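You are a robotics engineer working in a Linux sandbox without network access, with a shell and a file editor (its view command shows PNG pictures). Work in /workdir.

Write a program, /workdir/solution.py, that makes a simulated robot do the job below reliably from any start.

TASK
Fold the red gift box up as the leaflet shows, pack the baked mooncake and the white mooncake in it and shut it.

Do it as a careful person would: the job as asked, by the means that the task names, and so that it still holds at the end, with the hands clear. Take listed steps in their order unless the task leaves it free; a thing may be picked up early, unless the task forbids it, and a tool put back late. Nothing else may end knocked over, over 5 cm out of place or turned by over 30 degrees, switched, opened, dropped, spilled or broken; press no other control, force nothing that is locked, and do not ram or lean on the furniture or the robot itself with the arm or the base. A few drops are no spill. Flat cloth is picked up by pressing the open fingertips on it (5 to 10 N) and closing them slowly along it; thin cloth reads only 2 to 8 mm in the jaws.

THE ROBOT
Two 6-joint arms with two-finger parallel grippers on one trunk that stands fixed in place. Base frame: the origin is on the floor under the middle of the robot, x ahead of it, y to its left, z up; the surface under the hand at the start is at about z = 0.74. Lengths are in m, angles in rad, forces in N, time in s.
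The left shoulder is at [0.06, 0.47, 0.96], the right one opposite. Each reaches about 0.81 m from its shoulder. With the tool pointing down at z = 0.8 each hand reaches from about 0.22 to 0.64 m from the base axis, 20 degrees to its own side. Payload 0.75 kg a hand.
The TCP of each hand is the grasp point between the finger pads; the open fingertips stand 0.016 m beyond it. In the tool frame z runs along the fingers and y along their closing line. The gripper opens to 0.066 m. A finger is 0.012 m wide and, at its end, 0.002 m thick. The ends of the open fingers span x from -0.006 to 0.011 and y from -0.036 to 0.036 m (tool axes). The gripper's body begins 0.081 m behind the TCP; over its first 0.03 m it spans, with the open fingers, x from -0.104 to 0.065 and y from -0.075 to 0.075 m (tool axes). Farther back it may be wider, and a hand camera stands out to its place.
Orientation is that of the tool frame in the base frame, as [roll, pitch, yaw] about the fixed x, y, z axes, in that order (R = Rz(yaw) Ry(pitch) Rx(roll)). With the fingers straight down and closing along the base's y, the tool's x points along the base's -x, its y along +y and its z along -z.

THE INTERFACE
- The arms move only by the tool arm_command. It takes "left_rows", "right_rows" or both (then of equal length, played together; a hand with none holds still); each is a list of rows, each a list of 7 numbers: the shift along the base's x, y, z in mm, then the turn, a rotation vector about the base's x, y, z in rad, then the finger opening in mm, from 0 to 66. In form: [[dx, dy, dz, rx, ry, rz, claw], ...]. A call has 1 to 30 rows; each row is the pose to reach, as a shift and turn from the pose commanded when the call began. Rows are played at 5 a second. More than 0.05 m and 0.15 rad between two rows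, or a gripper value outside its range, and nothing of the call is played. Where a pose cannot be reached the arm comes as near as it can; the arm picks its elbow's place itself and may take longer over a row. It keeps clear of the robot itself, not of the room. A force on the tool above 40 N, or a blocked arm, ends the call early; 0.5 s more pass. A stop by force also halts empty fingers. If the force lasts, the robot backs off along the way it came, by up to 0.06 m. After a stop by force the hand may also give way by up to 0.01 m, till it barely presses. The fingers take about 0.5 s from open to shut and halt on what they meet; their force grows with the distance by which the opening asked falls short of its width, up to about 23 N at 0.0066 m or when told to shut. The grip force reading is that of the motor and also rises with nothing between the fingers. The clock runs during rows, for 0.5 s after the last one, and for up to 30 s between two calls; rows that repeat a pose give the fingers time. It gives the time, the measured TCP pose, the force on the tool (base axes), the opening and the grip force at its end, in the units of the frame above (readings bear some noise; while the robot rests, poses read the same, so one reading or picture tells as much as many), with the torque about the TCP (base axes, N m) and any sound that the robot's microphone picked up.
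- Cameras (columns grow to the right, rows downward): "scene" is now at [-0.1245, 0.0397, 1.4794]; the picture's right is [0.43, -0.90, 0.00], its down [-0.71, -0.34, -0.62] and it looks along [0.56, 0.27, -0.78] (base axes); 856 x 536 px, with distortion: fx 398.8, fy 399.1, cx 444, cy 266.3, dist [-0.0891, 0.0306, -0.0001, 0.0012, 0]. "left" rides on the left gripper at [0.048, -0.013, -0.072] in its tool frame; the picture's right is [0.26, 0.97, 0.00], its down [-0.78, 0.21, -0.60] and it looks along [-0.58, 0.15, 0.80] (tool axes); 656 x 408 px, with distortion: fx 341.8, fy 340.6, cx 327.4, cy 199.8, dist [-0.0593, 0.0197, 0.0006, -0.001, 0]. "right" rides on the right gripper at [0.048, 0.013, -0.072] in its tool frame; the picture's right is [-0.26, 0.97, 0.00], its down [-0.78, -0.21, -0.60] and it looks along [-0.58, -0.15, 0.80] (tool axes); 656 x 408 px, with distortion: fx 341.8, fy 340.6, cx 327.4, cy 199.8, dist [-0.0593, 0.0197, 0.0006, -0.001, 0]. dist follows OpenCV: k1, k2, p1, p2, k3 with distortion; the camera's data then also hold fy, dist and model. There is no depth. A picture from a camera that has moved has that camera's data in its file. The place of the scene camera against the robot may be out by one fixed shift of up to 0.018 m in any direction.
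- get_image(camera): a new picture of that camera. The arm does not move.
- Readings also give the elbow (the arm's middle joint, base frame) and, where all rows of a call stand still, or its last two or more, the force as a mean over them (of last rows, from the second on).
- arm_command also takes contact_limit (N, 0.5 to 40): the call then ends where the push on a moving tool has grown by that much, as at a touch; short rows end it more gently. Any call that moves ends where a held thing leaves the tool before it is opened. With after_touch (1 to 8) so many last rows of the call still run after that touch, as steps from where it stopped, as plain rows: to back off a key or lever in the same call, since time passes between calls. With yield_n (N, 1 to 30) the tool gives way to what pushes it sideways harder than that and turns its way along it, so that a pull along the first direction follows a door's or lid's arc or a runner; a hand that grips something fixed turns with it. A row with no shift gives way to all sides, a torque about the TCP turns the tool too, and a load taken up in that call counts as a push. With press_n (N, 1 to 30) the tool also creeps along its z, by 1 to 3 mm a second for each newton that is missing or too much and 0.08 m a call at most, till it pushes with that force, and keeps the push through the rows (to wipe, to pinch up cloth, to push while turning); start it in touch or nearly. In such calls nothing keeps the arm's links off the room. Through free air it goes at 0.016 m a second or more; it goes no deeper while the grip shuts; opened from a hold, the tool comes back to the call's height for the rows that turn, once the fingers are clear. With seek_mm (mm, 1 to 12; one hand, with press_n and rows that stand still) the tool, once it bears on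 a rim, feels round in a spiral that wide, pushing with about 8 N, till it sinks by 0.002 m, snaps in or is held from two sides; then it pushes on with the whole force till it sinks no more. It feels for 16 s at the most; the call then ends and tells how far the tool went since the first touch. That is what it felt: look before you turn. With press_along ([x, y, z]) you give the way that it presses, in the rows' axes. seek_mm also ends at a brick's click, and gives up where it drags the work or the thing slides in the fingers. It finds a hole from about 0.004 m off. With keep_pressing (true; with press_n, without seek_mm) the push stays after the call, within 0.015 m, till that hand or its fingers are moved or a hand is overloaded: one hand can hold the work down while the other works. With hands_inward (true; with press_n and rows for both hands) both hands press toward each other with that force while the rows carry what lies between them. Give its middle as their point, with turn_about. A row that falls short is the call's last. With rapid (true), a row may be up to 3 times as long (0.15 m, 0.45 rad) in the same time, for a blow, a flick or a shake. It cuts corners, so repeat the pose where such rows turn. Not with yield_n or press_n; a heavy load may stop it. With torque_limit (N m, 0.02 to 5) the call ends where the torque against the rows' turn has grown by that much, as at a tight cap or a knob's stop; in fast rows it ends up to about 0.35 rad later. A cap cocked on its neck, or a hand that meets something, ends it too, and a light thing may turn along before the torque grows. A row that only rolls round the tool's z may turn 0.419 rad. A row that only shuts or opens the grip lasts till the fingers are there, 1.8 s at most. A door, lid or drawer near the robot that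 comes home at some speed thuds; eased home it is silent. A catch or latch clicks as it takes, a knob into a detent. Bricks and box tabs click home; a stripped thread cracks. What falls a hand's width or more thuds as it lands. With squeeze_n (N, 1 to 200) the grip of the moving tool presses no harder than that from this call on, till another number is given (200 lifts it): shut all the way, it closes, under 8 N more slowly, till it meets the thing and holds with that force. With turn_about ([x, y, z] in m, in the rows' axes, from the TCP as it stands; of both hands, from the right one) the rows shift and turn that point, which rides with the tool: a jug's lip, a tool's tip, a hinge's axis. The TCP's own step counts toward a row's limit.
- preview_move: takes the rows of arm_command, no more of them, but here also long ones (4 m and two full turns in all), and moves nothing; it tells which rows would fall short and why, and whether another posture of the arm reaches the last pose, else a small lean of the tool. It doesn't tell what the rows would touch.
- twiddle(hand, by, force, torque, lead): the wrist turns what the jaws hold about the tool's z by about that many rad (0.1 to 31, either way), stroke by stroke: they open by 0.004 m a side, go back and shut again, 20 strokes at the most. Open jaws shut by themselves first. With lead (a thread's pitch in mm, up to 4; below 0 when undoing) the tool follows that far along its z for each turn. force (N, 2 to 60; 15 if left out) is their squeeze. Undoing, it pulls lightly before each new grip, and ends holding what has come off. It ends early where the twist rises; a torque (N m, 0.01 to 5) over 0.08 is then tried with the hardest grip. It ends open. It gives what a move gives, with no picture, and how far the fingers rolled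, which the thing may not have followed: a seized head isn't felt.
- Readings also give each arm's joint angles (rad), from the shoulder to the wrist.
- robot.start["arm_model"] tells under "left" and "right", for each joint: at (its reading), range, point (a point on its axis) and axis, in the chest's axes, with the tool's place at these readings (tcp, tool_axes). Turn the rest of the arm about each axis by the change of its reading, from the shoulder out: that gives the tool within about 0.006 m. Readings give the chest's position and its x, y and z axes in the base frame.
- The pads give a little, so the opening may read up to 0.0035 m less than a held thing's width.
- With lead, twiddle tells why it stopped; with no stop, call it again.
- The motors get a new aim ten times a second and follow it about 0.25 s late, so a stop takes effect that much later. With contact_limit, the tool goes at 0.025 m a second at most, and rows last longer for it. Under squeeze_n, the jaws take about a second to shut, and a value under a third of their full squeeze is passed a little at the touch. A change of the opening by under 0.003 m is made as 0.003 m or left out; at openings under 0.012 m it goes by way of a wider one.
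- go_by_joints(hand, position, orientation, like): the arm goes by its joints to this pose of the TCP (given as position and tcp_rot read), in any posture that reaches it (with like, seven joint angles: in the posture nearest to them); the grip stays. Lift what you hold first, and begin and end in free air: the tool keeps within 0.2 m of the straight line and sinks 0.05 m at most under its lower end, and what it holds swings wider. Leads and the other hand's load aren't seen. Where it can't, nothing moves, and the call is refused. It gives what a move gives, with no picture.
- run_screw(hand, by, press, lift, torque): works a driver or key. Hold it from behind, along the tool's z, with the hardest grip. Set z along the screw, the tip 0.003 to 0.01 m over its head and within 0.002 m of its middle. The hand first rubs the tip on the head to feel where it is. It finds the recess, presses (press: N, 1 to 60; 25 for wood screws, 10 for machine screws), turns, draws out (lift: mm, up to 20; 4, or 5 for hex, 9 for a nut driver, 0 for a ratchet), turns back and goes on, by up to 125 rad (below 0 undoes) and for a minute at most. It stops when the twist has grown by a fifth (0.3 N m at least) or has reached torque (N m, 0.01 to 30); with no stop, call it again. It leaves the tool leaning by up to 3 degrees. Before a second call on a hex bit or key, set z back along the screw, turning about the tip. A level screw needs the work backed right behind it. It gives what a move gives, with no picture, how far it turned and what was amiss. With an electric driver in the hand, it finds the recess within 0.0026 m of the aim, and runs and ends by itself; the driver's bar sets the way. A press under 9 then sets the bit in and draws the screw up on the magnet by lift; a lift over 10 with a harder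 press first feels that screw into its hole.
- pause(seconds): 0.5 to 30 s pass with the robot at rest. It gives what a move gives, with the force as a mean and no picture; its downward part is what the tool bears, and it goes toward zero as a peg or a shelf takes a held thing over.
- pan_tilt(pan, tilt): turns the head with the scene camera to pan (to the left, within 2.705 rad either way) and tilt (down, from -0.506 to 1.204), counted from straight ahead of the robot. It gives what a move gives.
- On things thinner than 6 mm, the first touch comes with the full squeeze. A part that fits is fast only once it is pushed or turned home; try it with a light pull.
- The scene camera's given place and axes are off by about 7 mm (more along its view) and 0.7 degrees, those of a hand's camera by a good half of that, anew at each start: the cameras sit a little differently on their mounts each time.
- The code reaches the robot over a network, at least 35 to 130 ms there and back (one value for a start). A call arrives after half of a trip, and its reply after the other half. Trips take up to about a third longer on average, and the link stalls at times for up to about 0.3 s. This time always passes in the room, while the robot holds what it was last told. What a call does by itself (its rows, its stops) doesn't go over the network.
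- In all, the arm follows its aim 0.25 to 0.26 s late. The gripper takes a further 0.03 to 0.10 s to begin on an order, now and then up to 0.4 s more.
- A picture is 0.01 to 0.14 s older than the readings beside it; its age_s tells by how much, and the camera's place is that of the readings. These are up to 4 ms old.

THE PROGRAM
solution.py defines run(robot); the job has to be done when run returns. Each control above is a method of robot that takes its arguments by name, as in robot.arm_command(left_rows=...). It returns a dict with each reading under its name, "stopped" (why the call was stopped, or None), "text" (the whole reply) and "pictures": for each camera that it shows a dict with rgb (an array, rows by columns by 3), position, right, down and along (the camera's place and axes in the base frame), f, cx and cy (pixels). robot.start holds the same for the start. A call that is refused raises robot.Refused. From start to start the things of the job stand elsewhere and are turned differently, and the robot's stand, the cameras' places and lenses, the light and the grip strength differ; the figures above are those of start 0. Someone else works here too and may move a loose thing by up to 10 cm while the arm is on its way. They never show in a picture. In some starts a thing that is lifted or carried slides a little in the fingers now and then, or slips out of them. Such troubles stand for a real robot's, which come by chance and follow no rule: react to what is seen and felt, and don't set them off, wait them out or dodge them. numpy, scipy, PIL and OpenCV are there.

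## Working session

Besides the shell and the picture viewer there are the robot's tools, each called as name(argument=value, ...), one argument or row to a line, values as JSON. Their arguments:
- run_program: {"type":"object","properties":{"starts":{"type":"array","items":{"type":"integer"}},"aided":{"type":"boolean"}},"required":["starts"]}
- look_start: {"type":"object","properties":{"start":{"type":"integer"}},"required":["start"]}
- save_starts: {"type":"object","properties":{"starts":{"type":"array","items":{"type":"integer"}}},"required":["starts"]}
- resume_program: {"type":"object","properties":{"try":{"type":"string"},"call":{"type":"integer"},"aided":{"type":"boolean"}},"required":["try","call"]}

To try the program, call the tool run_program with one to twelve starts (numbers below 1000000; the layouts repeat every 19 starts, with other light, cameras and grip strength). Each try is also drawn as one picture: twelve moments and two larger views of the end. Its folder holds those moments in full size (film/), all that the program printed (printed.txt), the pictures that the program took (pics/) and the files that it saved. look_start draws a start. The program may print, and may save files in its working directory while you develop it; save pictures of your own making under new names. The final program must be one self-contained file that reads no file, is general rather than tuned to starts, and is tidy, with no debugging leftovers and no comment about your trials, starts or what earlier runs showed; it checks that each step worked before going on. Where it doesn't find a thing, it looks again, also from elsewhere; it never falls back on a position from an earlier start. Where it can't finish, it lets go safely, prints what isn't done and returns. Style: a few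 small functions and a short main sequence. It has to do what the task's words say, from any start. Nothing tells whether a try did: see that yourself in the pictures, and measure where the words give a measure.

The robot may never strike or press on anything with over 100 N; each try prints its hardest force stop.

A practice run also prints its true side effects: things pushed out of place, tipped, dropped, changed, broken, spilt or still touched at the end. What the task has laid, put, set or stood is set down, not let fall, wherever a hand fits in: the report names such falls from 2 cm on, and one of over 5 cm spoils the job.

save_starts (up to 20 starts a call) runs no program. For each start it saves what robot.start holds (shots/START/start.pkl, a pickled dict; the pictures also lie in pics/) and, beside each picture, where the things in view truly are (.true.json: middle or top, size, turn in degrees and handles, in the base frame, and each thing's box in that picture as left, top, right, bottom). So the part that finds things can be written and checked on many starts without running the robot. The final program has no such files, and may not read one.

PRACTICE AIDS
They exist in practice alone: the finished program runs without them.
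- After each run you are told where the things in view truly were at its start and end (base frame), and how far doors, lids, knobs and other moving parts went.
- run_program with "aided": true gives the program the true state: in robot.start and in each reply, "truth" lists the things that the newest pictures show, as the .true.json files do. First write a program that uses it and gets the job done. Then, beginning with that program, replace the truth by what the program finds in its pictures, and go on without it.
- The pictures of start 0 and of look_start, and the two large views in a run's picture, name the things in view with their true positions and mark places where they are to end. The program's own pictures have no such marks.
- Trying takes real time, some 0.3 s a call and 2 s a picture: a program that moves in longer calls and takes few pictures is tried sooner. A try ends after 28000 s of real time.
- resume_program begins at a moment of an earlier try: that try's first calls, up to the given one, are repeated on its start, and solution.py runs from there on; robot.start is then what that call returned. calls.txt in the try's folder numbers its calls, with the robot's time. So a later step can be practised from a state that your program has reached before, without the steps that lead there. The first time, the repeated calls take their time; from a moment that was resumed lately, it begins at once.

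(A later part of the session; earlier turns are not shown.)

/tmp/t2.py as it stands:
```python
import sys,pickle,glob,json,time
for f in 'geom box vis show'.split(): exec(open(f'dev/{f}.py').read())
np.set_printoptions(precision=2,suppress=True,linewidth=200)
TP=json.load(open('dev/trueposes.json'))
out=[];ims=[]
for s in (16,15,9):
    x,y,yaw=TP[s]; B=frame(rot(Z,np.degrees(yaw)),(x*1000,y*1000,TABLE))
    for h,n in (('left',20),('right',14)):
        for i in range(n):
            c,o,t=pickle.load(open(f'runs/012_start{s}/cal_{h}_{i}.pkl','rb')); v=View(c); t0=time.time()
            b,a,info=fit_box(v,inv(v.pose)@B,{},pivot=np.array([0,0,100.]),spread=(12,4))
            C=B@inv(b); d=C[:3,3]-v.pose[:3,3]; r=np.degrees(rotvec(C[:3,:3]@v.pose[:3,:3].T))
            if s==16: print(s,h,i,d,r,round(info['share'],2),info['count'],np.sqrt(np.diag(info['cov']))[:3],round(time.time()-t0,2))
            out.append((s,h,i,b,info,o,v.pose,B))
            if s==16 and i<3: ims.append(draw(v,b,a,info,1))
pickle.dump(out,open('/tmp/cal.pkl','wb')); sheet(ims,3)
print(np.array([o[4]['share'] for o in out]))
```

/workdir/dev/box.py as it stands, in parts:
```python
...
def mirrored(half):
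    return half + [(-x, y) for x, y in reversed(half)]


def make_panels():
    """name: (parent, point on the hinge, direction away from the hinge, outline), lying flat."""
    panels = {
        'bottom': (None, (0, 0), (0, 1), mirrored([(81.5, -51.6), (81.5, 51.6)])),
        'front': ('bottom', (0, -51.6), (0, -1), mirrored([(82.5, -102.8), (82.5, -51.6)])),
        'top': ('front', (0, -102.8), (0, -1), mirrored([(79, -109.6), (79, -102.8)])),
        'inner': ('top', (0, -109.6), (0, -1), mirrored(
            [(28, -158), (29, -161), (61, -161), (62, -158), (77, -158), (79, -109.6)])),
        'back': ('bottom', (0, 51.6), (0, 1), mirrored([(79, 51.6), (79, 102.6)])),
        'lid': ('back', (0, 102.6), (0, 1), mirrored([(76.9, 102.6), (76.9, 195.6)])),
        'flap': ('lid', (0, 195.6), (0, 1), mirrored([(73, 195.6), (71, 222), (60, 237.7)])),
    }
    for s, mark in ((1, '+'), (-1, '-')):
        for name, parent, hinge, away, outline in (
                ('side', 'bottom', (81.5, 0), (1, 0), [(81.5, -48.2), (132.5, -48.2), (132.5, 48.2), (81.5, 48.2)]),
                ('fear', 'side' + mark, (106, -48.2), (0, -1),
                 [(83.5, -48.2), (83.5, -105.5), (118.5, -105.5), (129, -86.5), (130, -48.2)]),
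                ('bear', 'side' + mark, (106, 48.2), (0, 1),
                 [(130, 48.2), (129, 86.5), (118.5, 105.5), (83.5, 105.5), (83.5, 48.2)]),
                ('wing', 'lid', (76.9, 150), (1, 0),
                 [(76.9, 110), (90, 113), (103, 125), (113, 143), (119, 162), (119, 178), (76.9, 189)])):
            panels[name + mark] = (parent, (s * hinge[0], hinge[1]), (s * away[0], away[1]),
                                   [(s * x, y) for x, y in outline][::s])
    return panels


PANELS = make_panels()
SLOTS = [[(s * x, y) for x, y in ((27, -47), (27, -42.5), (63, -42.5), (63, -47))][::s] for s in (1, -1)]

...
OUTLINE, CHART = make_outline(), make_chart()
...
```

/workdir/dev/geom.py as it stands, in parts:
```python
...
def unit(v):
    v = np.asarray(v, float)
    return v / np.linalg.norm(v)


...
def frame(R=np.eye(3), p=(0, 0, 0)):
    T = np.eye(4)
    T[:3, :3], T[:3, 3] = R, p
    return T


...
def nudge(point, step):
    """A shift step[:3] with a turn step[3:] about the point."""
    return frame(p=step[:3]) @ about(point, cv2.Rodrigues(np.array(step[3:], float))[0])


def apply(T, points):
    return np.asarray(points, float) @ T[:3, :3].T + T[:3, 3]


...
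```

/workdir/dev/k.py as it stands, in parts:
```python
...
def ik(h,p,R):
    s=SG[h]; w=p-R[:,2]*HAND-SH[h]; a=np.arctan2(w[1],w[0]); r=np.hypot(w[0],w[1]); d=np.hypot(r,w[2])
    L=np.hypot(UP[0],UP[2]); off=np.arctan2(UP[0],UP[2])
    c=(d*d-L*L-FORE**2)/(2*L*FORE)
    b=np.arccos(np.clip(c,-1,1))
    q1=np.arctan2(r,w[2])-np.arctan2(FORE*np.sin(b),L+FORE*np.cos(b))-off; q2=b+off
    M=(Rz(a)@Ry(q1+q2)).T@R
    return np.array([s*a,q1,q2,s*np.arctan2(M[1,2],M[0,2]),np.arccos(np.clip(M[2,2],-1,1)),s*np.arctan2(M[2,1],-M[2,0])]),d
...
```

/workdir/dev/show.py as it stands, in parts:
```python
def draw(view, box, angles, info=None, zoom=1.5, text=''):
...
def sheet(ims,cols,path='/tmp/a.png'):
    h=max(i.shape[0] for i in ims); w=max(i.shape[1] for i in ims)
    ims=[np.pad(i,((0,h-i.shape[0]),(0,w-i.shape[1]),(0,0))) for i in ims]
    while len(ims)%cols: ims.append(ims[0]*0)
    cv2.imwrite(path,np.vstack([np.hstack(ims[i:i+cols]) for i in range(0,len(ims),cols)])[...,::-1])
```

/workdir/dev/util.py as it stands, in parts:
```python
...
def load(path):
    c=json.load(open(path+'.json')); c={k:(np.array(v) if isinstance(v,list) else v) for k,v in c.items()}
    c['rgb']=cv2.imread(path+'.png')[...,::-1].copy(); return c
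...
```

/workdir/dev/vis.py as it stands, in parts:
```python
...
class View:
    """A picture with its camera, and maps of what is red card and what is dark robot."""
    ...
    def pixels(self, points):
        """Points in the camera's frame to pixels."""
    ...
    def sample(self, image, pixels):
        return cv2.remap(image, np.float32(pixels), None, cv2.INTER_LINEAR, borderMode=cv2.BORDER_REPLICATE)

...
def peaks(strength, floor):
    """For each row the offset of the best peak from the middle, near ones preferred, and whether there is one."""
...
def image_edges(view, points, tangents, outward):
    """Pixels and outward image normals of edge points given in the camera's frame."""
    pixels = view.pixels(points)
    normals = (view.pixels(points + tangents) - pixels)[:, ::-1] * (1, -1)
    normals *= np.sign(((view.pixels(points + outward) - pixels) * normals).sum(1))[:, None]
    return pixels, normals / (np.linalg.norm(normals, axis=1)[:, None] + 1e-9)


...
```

View /tmp/a.png

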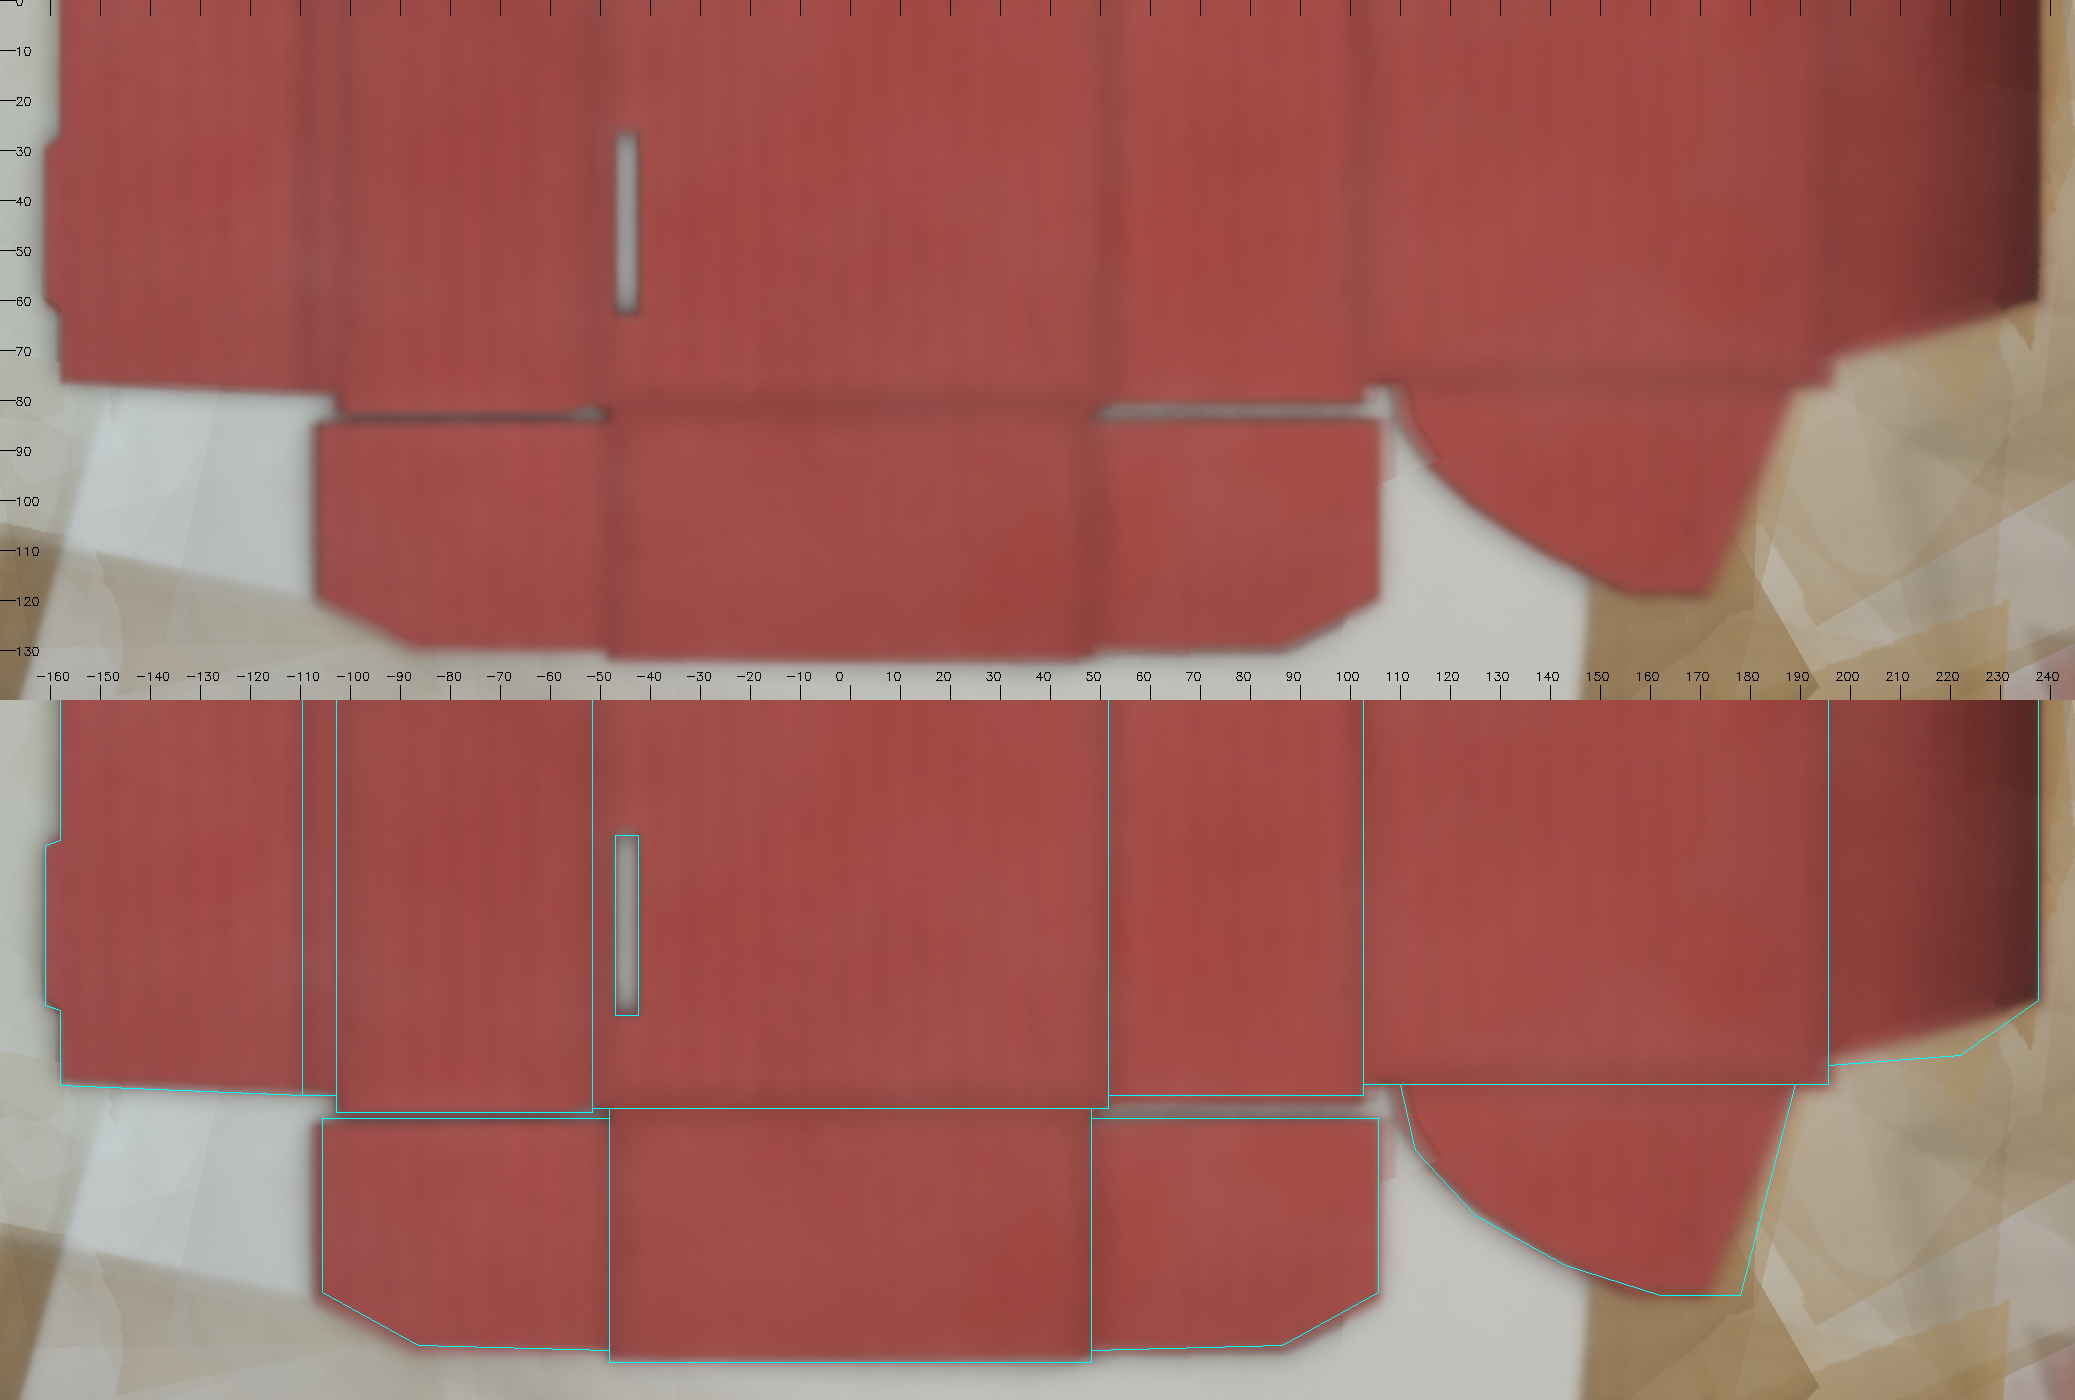

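```bash
cd /workdir; python3 - <<'E'
s=open('dev/box.py').read()
s=s.replace("mirrored([(82.5, -102.8), (82.5, -51.6)])","mirrored([(82.7, -102.8), (82.7, -56), (81, -51.6)])")
s=s.replace("[(79, -109.6), (79, -102.8)]","[(78.5, -109.6), (78.5, -102.8)]")
s=s.replace("[(28, -158), (29, -161), (61, -161), (62, -158), (77, -158), (79, -109.6)]","[(27.5, -157.8), (30, -160.8), (60, -160.8), (62.5, -157.8), (76.2, -157.8), (78.5, -109.6)]")
s=s.replace("[(79, 51.6), (79, 102.6)]","[(80.3, 51.6), (80.3, 102.6)]")
s=s.replace("[(73, 195.6), (71, 222), (60, 237.7)]","[(71.5, 195.6), (60, 237.7)]")
s=s.replace("[(83.5, -48.2), (83.5, -105.5), (118.5, -105.5), (129, -86.5), (130, -48.2)]","[(84, -48.2), (84, -106.4), (119.5, -106.4), (130.2, -87), (130.2, -48.2)]")
s=s.replace("[(130, 48.2), (129, 86.5), (118.5, 105.5), (83.5, 105.5), (83.5, 48.2)]","[(130.2, 48.2), (130.2, 87), (119.5, 106.4), (84, 106.4), (84, 48.2)]")
s=s.replace("[(76.9, 110), (90, 113), (103, 125), (113, 143), (119, 162), (119, 178), (76.9, 189)]","[(76.9, 108.5), (84, 109.5), (92, 115), (101, 124), (108, 135), (119, 157), (119, 172), (76.9, 189.5)]")
s=s.replace("((27, -47), (27, -42.5), (63, -42.5), (63, -47))","((26, -47.2), (26, -42.3), (63, -42.3), (63, -47.2))")
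open('dev/box.py','w').write(s)
E
python3 /tmp/t2.py | tail -4; cat > /tmp/t4.py <<'E'
import pickle,collections
for f in 'geom box vis show'.split(): exec(open(f'dev/{f}.py').read())
out=pickle.load(open('/tmp/cal.pkl','rb')); R=collections.defaultdict(list)
v=View(pickle.load(open(f'runs/012_start9/cal_left_0.pkl','rb'))[0])
lut={(n,round(p[0],2),round(p[1],2)):nn for n,p,nn,c in zip(*OUTLINE)}
for s,h,i,b,info,o,pose,B in out:
    for n,p,r,f,nn in zip(info['names'],info['points'],info['res'],info['found'],info['normals']):
        if not f: continue
        m=lut[(n,round(p[0],2),round(p[1],2))]; sc=(v.pixels(apply(b,p+m))-v.pixels(apply(b,p)))@nn
        if sc>1: R[(str(n).strip('+-'),round(float(m[0]*np.sign(p[0])),2),round(float(m[1]),2),round(float(p[1])) if abs(m[1])>0.999 else 0)].append(r/sc)
for k in sorted(R): print(k,len(R[k]),np.round(np.percentile(R[k],[25,50,75]),2))
E
python3 /tmp/t4.py
```

```text
16 right 13 [ 7.45  4.51 -2.  ] [ 2.14  0.31 -1.12] 0.89 281 [0.33 0.36 0.19] 0.1
[0.94 0.87 0.91 0.96 0.89 0.96 0.81 0.92 0.95 0.93 0.88 0.78 0.91 0.94 0.78 0.91 0.93 0.99 0.99 0.88 0.89 0.96 0.91 0.92 0.94 0.93 0.94 0.91 0.92 0.93 0.86 0.85 0.96 0.89 0.94 0.95 0.86 0.89 0.85
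 0.76 0.88 0.84 0.98 0.92 0.95 0.77 0.95 0.9  0.72 0.9  0.88 0.9  0.97 0.81 0.96 0.83 0.93 0.97 0.95 0.87 0.92 0.89 0.92 0.94 0.86 0.99 0.93 0.93 0.97 0.9  0.92 0.9  0.87 0.93 0.84 0.95 0.95 0.89
 0.86 0.99 0.95 0.83 0.88 0.88 0.92 0.74 0.98 0.96 0.9  0.9  0.84 0.94 0.95 0.88 0.93 0.95 0.91 0.93 0.93 0.96 0.94 0.94]
('back', 1.0, 0.0, 0) 1233 [0.37 0.68 0.93]
('bear', -1.0, 0.0, 0) 1449 [-0.65 -0.2   0.04]
('bear', -0.0, 1.0, 106) 441 [-0.08  0.01  0.16]
('bear', 0.88, 0.48, 0) 301 [-0.03  0.25  0.52]
('bear', 1.0, 0.0, 0) 721 [-0.25 -0.12  0.03]
('bottom', -1.0, 0.0, 0) 127 [-0.2   0.05  0.48]
('bottom', 0.0, -1.0, -42) 1544 [-0.05  0.09  0.31]
('bottom', 0.0, 1.0, -47) 1560 [0.01 0.17 0.42]
('bottom', 1.0, 0.0, 0) 139 [0.01 0.25 0.78]
('fear', -1.0, 0.0, 0) 1935 [-0.8  -0.38  0.13]
('fear', 0.0, -1.0, -106) 723 [0.58 0.95 1.27]
('fear', 0.88, -0.48, 0) 420 [0.39 0.67 0.95]
('fear', 1.0, 0.0, 0) 826 [-0.09  0.07  0.26]
('flap', -0.0, 1.0, 238) 129 [-0.1  -0.    0.07]
('flap', 0.96, 0.26, 0) 219 [-0.14 -0.    0.17]
('front', 0.93, 0.36, 0) 103 [-0.14  0.08  0.31]
('front', 1.0, 0.0, 0) 1549 [-0.16  0.04  0.55]
('inner', -0.77, -0.64, 0) 65 [0.06 0.39 0.59]
('inner', 0.0, -1.0, -161) 600 [-0.13 -0.05  0.02]
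('inner', 0.0, -1.0, -158) 739 [-0.13 -0.06  0.01]
('inner', 0.77, -0.64, 0) 59 [-0.19  0.    0.21]
('inner', 1.0, -0.05, 0) 1149 [-0.35 -0.16 -0.04]
('side', 1.0, 0.0, 0) 2264 [-0.48 -0.3  -0.14]
('top', 1.0, 0.0, 0) 168 [-0.16  0.02  0.21]
('wing', 0.14, -0.99, 0) 96 [-0.81 -0.21  0.02]
('wing', 0.38, 0.92, 0) 201 [-0.21 -0.03  0.19]
('wing', 0.57, -0.82, 0) 137 [-0.41 -0.01  0.17]
('wing', 0.71, -0.71, 0) 155 [-0.17  0.02  0.27]
('wing', 0.84, -0.54, 0) 143 [-0.21 -0.03  0.15]
('wing', 0.89, -0.45, 0) 212 [0.23 0.5  0.65]
('wing', 1.0, 0.0, 0) 110 [-0.18 -0.04  0.19]
```

```bash
cd /workdir; python3 - <<'E'
s=open('dev/box.py').read()
s=s.replace("80.3","80.9").replace("[(84, -48.2), (84, -106.4), (119.5, -106.4),","[(84.3, -48.2), (84.3, -107.3), (120, -107.3),").replace("132.5","132")
open('dev/box.py','w').write(s)
E
python3 /tmp/t2.py >/dev/null; cat > /tmp/t5.py <<'E'
import pickle,collections
for f in 'geom box vis show'.split(): exec(open(f'dev/{f}.py').read())
from scipy.optimize import least_squares
np.set_printoptions(precision=2,suppress=True,linewidth=200)
def tool(o,h): return frame(Rotation.from_euler('xyz',o[h+'_tcp_rot']).as_matrix(),np.array(o[h+'_position'])*1000)
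G=np.array([[9,0.5,16],[-1,0,16],[15,14,-14],[-25,2.6,-34.]])
def lines(G,gap):
    P=[];T=[];
    for s in (1,-1):
        A,B,A2,B2=(G+[0,gap/2,0])*[1,s,1]
        for a,b,ts in ((A,A2,np.linspace(0.08,1,12)),(B,B2,np.linspace(0.05,1,14)),(A,B,np.linspace(0.2,0.8,6))):
            P+=[a+(b-a)*t for t in ts]; T+=[unit(b-a)]*len(ts)
    P=np.array(P); 
    O=np.array(([X]*12+[-X]*14+[Z]*6)*2)
    return P,np.array(T),O
def meas(v,M,P,T,O,reach):
    px,n=image_edges(v,apply(M,P),T@M[:3,:3].T,O@M[:3,:3].T)
    line=px[:,None]+np.arange(-reach-4,reach+5)[None,:,None]*n[:,None]
    L=v.sample(v.rgb.max(2),line); dark=v.sample(v.dark,line)
    st=(L[:,5:-3]-L[:,3:-5])/200*dark[:,:-8]*(1-dark[:,8:])
    off,f=peaks(st,0.08); return px+n*off[:,None],n,f
obs=[]
for i in range(19):
    st=pickle.load(open(f'shots/{i}/start.pkl','rb'))
    for h in ('left','right'):
        v=View(st['pictures'][h]); obs.append([v,inv(v.pose)@tool(st,h),st[h+'_finger_gap']*1000,np.zeros(6),h])
print(inv(obs[0][1]),inv(obs[1][1]),inv(obs[2][1]),[o[2] for o in obs])
sig=np.array([2.3]*3+[0.004]*3)
for reach in (30,20,10,5,3,3):
    Ms=[meas(v,nudge(np.zeros(3),d*sig)@M,*lines(G,g),reach) for v,M,g,d,h in obs]
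    def res(x):
        GG=G+x[:12].reshape(4,3); r=[x[:12]/np.array([5,1,5,5,0.01,5,5,5,0.01,5,1,0.01])]
        for (v,M,g,d,h),(q,n,f),dd in zip(obs,Ms,x[12:].reshape(-1,6)):
            e=((v.pixels(apply(nudge(np.zeros(3),dd*sig)@M,lines(GG,g)[0]))-q)*n).sum(1)*f
            sc=max(reach/5,0.5); r+=[np.sign(e)*np.sqrt(np.log1p((e/sc)**2)),dd]
        return np.concatenate(r)
    import scipy.sparse as sp
    S=np.zeros((12+len(obs)*70,12+6*len(obs))); S[:,:12]=1
    for k in range(len(obs)): S[12+70*k:82+70*k,12+6*k:18+6*k]=1
    x=least_squares(res,np.r_[np.zeros(12),np.concatenate([o[3] for o in obs])],jac_sparsity=S,max_nfev=15).x
    G=G+x[:12].reshape(4,3)
    for o,dd in zip(obs,x[12:].reshape(-1,6)): o[3]=dd
    print(reach,G.ravel(),np.mean([m[2].mean() for m in Ms]),np.median(abs(res(x))))
D=np.array([o[3]*sig for o in obs]); print(D[:,:3].T,np.degrees(D[:,3:].std(0)),D[::2].mean(0),D[1::2].mean(0))
ims=[]
for v,M,g,d,h in obs[:6]:
    im=draw(v,None,None,zoom=1)
    for p in v.pixels(apply(nudge(np.zeros(3),d*sig)@M,lines(G,g)[0])): cv2.circle(im,tuple(np.int32(p*16)),20,(0,255,0),-1,cv2.LINE_AA,4)
    ims.append(im[50:])
sheet(ims,3)
E
python3 /tmp/t5.py
```

```text
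[[  0.26  -0.78  -0.58  49.28]
 [  0.97   0.2    0.15 -12.26]
 [ -0.    -0.6    0.8  -72.  ]
 [  0.     0.     0.     1.  ]] [[ -0.26  -0.78  -0.58  48.4 ]
 [  0.97  -0.21  -0.15  14.02]
 [ -0.    -0.6    0.8  -72.72]
 [  0.     0.     0.     1.  ]] [[  0.26  -0.78  -0.58  49.01]
 [  0.97   0.21   0.15 -13.22]
 [ -0.    -0.6    0.8  -71.93]
 [  0.     0.     0.     1.  ]] [66.0, 66.0, 65.9, 65.9, 66.0, 66.0, 65.9, 65.9, 66.0, 66.0, 66.0, 66.0, 66.10000000000001, 66.10000000000001, 66.0, 66.0, 66.0, 66.0, 66.10000000000001, 66.10000000000001, 66.10000000000001, 66.10000000000001, 65.9, 65.9, 66.0, 66.0, 66.0, 66.0, 66.10000000000001, 66.10000000000001, 66.10000000000001, 66.10000000000001, 66.0, 66.0, 66.0, 66.0, 65.9, 65.9]
30 [  9.43  -0.41  15.27  -1.5   -0.    15.48  14.14  16.1  -14.   -18.13   4.42 -34.  ] 0.8935032894736842 0.22122422601503466
20 [  9.22  -0.08  15.79  -1.37  -0.    15.67  14.16  16.22 -14.   -18.69   4.64 -34.  ] 0.975328947368421 0.09990184535926991
10 [  8.87   0.25  16.59  -1.36  -0.    15.86  14.42  15.46 -14.   -19.03   4.82 -34.  ] 0.9765625 0.11268560795247637
5 [  8.76   0.36  16.88  -1.32  -0.    15.98  14.83  14.22 -14.   -18.75   4.69 -34.  ] 0.9736842105263158 0.15282857664615979
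3 [  8.74   0.38  16.93  -1.3   -0.    16.    15.03  13.59 -14.   -18.53   4.59 -34.  ] 0.9740953947368421 0.17029918918944345
3 [  8.75   0.38  16.86  -1.29  -0.01  15.95  15.03  13.56 -14.   -18.49   4.57 -34.  ] 0.9732730263157895 0.13807430168527457
[[ -1.89   6.09  -0.56   1.09   3.07  -2.38   1.95   4.23   1.    -0.07  -5.52  -5.75   0.18  -7.47  -0.45   0.77   7.09  -0.38   2.82  -6.89   0.29   0.17   1.5   -2.52   1.72  -0.66  -2.89   0.56
    4.28   1.98  -1.39  -2.78  -1.93  -2.87  -0.97   1.16  -2.55  -6.51]
 [  0.39  -1.94   3.78   0.79  -0.23   1.45   1.98   4.57  -1.99   0.21   1.01  -2.56  -0.75  -1.38   3.26   2.31   0.92   0.49  -2.99  -1.66  -4.25  -0.02   2.21  -0.95   0.58  -2.35  -0.25  -1.36
    5.29   3.33   4.76  -3.94  -0.91   0.47  -2.19  -0.88  -2.13   1.18]
 [ -2.08   7.32   0.33  -3.35   2.6    2.82   3.57   4.27  12.85   9.99   2.58   2.21  -1.53   5.86  -4.23  -0.08   0.07  -2.51  -0.56   4.54   2.18  -2.6    3.68  -2.09  -4.64   0.41  -6.32   3.83
   -2.89   1.18  -1.8   -3.92   5.74 -11.82  -8.28  -7.76   2.88  -8.4 ]] [0.17 0.2  0.36] [ 0.3   0.45  0.22 -0.   -0.    0.  ] [-1.17 -0.12 -0.01 -0.    0.   -0.  ]
```

View /tmp/a.png

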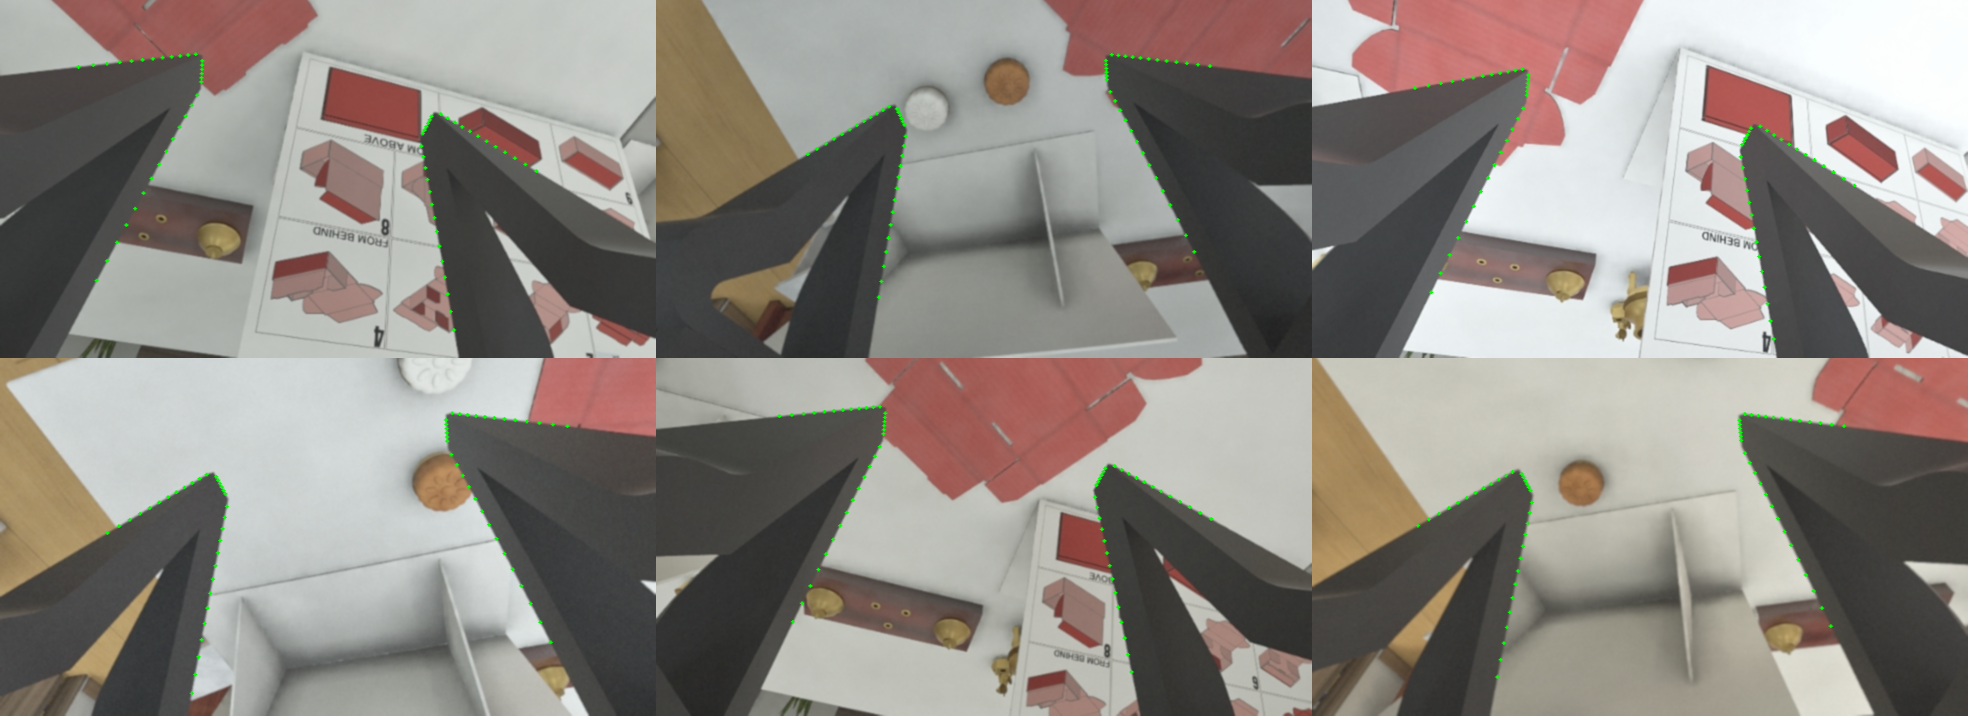

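```bash
cd /workdir; cat >> dev/vis.py <<'E'


def finger_edges(gap):
    """Points, tangents and outward directions along the outline of both fingertips (tool frame)."""
    rows = []
    for side in (1, -1):
        a, b, a_up, b_up = (np.array([[8.75, 0.4, 16.85], [-1.3, 0, 15.95], [15, 13.55, -14], [-18.5, 4.6, -34]])
                            + Y * gap / 2) * (1, side, 1)
        for start, end, outward in ((a, a_up, X), (b, b_up, -X), (a, b, Z)):
            rows += [(point, unit(end - start), outward) for point in np.linspace(start, end, 14)[2:-2]]
    return [np.array(column) for column in zip(*rows)]


def fit_fingers(view, tool, gap):
    """The tool's frame in the camera's frame, from the outline of the fingertips; None if they don't show."""
    points, tangents, outward = finger_edges(gap)
    sigma, x = np.array([4, 4, 5, 0.004, 0.004, 0.004]), np.zeros(6)

    def state(x):
        return nudge(np.zeros(3), x * sigma) @ tool

    for reach in (45, 45, 30, 15, 8, 4, 3):
        T = state(x)
        pixels, normals = image_edges(view, apply(T, points), tangents @ T[:3, :3].T, outward @ T[:3, :3].T)
        line = pixels[:, None] + np.arange(-reach - 4, reach + 5)[None, :, None] * normals[:, None]
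        light, dark = view.sample(view.rgb.max(2), line), view.sample(view.dark, line)
        offset, found = peaks((light[:, 5:-3] - light[:, 3:-5]) / 200 * dark[:, :-8] * (1 - dark[:, 8:]), 0.08)
        J = np.stack([((view.pixels(apply(state(x + 0.01 * e), points)) - pixels) * normals).sum(1) / 0.01
                      for e in np.eye(6)], 1)
        step = robust_step(J, offset, found, x, max(reach / 5, 0.5))[0]
        x += step
    return state(x) if (found & (abs(offset - J @ step) < 1)).mean() > 0.85 else None


def robust_step(J, offset, found, x, scale, worth=1.0):
    """A least-squares step that shrugs off false matches; x is in units of its own uncertainty."""
    step = np.zeros(len(x))
    for _ in range(8):
        weight = worth * found / (scale ** 2 + (offset - J @ step) ** 2)
        H = J.T @ (J * weight[:, None]) + np.eye(len(x))
        step = np.linalg.solve(H, J.T @ (weight * offset) - x)
    return step, H
E
cat > /tmp/t6.py <<'E'
import pickle,collections,sys
sys.path.insert(0,'dev'); import k
for f in 'geom box vis show'.split(): exec(open(f'dev/{f}.py').read())
np.set_printoptions(precision=2,suppress=True,linewidth=200)
def tool(o,h): return frame(Rotation.from_euler('xyz',o[h+'_tcp_rot']).as_matrix(),np.array(o[h+'_position'])*1000)
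out=pickle.load(open('/tmp/cal.pkl','rb')); M=collections.defaultdict(list); N=collections.defaultdict(list)
for s,h,i,b,info,o,pose,B in out:
    v=View(pickle.load(open(f'runs/012_start{s}/cal_{h}_{i}.pkl','rb'))[0]); m=fit_fingers(v,inv(pose)@tool(o,h),o[h+'_finger_gap']*1000)
    if m is not None: M[s,h].append(m)
    N[s,h].append(inv(pose)@tool(o,h))
for key in M: print(key,len(M[key]),np.mean(M[key],0)[:3,3],np.std(M[key],0)[:3,3],'nominal',np.mean(N[key],0)[:3,3],np.std(N[key],0)[:3,3])
data=[]
for s,h,i,b,info,o,pose,B in out:
    m=np.mean(M[s,h],0); T=B@inv(b)@m; T0=tool(o,h); q0=k.ik(h,T0[:3,3]/1000,T0[:3,:3])[0]; q=k.ik(h,T[:3,3]/1000,T[:3,:3])[0]
    data.append((s,h,i,T,T0,info['count'],info['cov']))
    if s==16: print(s,h[0],i,'q',q0,'dq deg',np.degrees(q-q0),'dp',T[:3,3]-T0[:3,3],info['count'])
pickle.dump(data,open('/tmp/tool.pkl','wb'))
E
python3 /tmp/t6.py
```

```text
(16, 'left') 20 [-2.54 -3.35 93.46] [0.02 0.01 0.02] nominal [-0.55 -3.27 87.67] [0.46 0.47 0.38]
(16, 'right') 14 [-3.81 -2.93 76.43] [0.01 0.02 0.03] nominal [-0.76 -3.13 87.69] [0.32 0.54 0.34]
(15, 'left') 17 [-0.35  2.17 86.03] [0.01 0.01 0.03] nominal [ 0.48 -2.41 87.63] [0.43 0.39 0.29]
(15, 'right') 13 [-2.36 -6.45 84.76] [0.01 0.01 0.03] nominal [ 0.48 -2.7  88.52] [0.38 0.48 0.29]
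(9, 'left') 19 [ 3.97 -6.3  86.58] [0.02 0.02 0.02] nominal [ 0.84 -2.92 87.13] [0.5  0.57 0.46]
(9, 'right') 14 [-5.77 -4.94 92.38] [0.01 0.01 0.03] nominal [ 0.65 -3.14 88.64] [0.37 0.68 0.46]
16 l 0 q [ 0.84  0.61  1.22 -0.04  1.31  0.91] dq deg [-0.6   1.05 -1.65  0.01  2.27 -6.54] dp [ 3.21  4.6  -0.98] 256
16 l 1 q [0.39 0.15 2.12 0.94 0.67 0.31] dq deg [-0.36  1.11 -1.33 -0.24  2.18 -5.59] dp [ 0.51 -2.29 -0.78] 342
16 l 2 q [0.59 0.69 1.05 0.4  1.35 2.27] dq deg [-0.42  1.01 -1.67 -0.09  2.43 -5.83] dp [ 0.5   4.05 -1.01] 354
16 l 3 q [0.61 0.54 1.76 0.25 0.52 1.37] dq deg [-0.42  0.55 -0.29  0.23  0.88 -6.63] dp [-0.37  3.37 -4.12] 213
16 l 4 q [0.63 0.53 1.61 0.76 0.86 1.07] dq deg [-0.64  0.54 -0.54  0.63  1.99 -6.96] dp [-1.08  2.41 -0.82] 235
16 l 5 q [0.66 0.42 1.83 0.36 0.62 0.88] dq deg [-0.66  0.46 -0.01  0.85  0.72 -7.7 ] dp [-0.06  3.9  -3.77] 270
16 l 6 q [0.53 0.55 1.6  0.59 0.87 1.23] dq deg [-0.4   1.09 -1.6  -0.33  2.4  -5.62] dp [ 0.44  1.24 -2.02] 266
16 l 7 q [0.69 0.19 1.94 0.53 0.87 0.99] dq deg [-0.74  0.73 -0.83 -0.04  2.13 -6.55] dp [ 0.44  3.51 -1.39] 269
16 l 8 q [ 0.45  0.28  2.18  1.17  0.47 -0.34] dq deg [-0.46  1.21 -1.24  0.38  2.01 -6.51] dp [ 1.71 -3.69 -1.48] 272
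16 l 9 q [ 0.51 -0.09  2.33  0.85  0.47  0.39] dq deg [-0.64  1.2  -1.21 -0.    2.36 -6.42] dp [ 0.38 -1.75 -2.  ] 403
16 l 10 q [ 0.63 -0.14  2.16 -0.    0.95 -0.5 ] dq deg [-0.95  1.23 -1.26  0.25  1.89 -7.16] dp [ 2.79  3.61 -1.32] 425
16 l 11 q [0.42 0.45 1.89 0.4  0.93 0.62] dq deg [-0.38  1.28 -2.02 -0.43  2.94 -5.6 ] dp [ 1.31  0.97 -0.17] 126
16 l 12 q [ 0.75  0.51  1.67 -0.01  0.46  2.11] dq deg [-0.38  0.63 -0.74 -0.34  1.45 -5.95] dp [ 1.92  3.87 -3.95] 283
16 l 13 q [0.61 0.57 1.4  0.53 1.36 1.15] dq deg [-0.49  1.09 -1.6  -0.23  2.68 -5.95] dp [ 0.73  3.99 -0.1 ] 194
16 l 14 q [0.74 0.57 1.58 0.18 1.05 1.51] dq deg [-0.57  0.74 -1.12 -0.3   2.04 -6.13] dp [ 1.96  4.65 -0.72] 220
16 l 15 q [ 0.88  0.38  1.57 -0.19  1.06  1.78] dq deg [-0.66  0.6  -0.9  -0.18  1.78 -6.46] dp [ 3.59  5.89 -0.75] 371
16 l 16 q [0.44 0.46 1.72 0.47 1.05 1.35] dq deg [-0.21  1.07 -1.58 -0.45  2.41 -5.6 ] dp [-0.06  1.15 -0.7 ] 209
16 l 17 q [ 0.46 -0.01  2.27  0.33  0.47  1.43] dq deg [-0.62  1.04 -1.42  0.    2.34 -6.37] dp [ 1.62  1.1  -1.8 ] 210
16 l 18 q [ 0.84  0.49  1.42 -0.25  1.15  2.01] dq deg [-0.41  0.79 -1.07 -0.37  1.84 -6.08] dp [ 2.63  4.95 -1.28] 346
16 l 19 q [0.69 0.64 1.65 0.73 0.5  1.09] dq deg [-0.62  0.61 -0.73  1.09  1.84 -7.15] dp [-0.09  0.87 -1.86] 217
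16 r 0 q [0.93 0.72 1.19 0.62 0.88 0.8 ] dq deg [ 0.32 -0.54  0.97  0.59 -2.72  1.64] dp [1.88 4.26 2.68] 353
16 r 1 q [ 0.95  0.76  1.01  0.21  1.12 -0.13] dq deg [ 0.39 -0.52  0.94  0.24 -2.46  1.69] dp [-0.6   6.05  2.05] 412
16 r 2 q [1.02 0.84 0.99 0.2  1.   0.19] dq deg [ 0.32 -0.49  1.03  0.35 -2.71  1.77] dp [-0.21  5.97  2.09] 386
16 r 3 q [0.98 0.8  1.28 0.42 0.63 0.29] dq deg [ 0.32 -0.54  1.11  0.31 -2.77  1.9 ] dp [1.37 3.26 2.75] 430
16 r 4 q [ 0.84  0.67  1.13  0.54  1.26 -0.01] dq deg [ 0.37 -0.5   0.66  0.56 -2.16  1.62] dp [0.13 6.03 2.41] 499
16 r 5 q [1.02 0.74 1.24 0.25 0.57 1.06] dq deg [ 0.36 -0.5   0.89 -0.36 -2.44  2.35] dp [0.29 3.55 3.96] 254
16 r 6 q [1.11 0.56 1.43 0.31 0.49 1.12] dq deg [ 0.32 -0.28 -0.01 -0.61 -1.51  3.04] dp [0.82 4.11 5.92] 433
16 r 7 q [0.84 0.72 1.05 0.64 1.22 0.26] dq deg [ 0.38 -0.63  0.89  0.44 -2.38  1.52] dp [0.62 5.4  2.66] 466
16 r 8 q [1.08 0.64 1.32 0.43 0.59 0.63] dq deg [ 0.35 -0.38  0.74 -0.17 -2.63  2.29] dp [1.52 3.56 3.5 ] 476
16 r 9 q [ 0.9   0.74  0.95  0.48  1.55 -0.14] dq deg [ 0.41 -0.6   0.94  0.61 -2.49  1.6 ] dp [-1.26  7.28  1.09] 525
16 r 10 q [0.91 0.9  1.09 0.73 0.94 0.69] dq deg [ 0.27 -0.49  1.16  0.98 -2.87  1.18] dp [2.4  4.24 0.89] 313
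16 r 11 q [0.92 0.78 1.08 0.41 0.71 1.97] dq deg [-0.1  -0.35  0.59  1.04 -1.89  1.08] dp [3.11 2.26 3.96] 252
16 r 12 q [1.   0.66 1.27 0.49 0.86 0.16] dq deg [ 0.36 -0.48  0.83  0.41 -2.6   1.62] dp [0.94 4.76 2.85] 483
16 r 13 q [ 1.1   0.78  1.21 -0.24  0.46  1.9 ] dq deg [ 0.37 -0.19  0.17 -0.58 -1.35  2.32] dp [-2.38  4.87  3.97] 305
```

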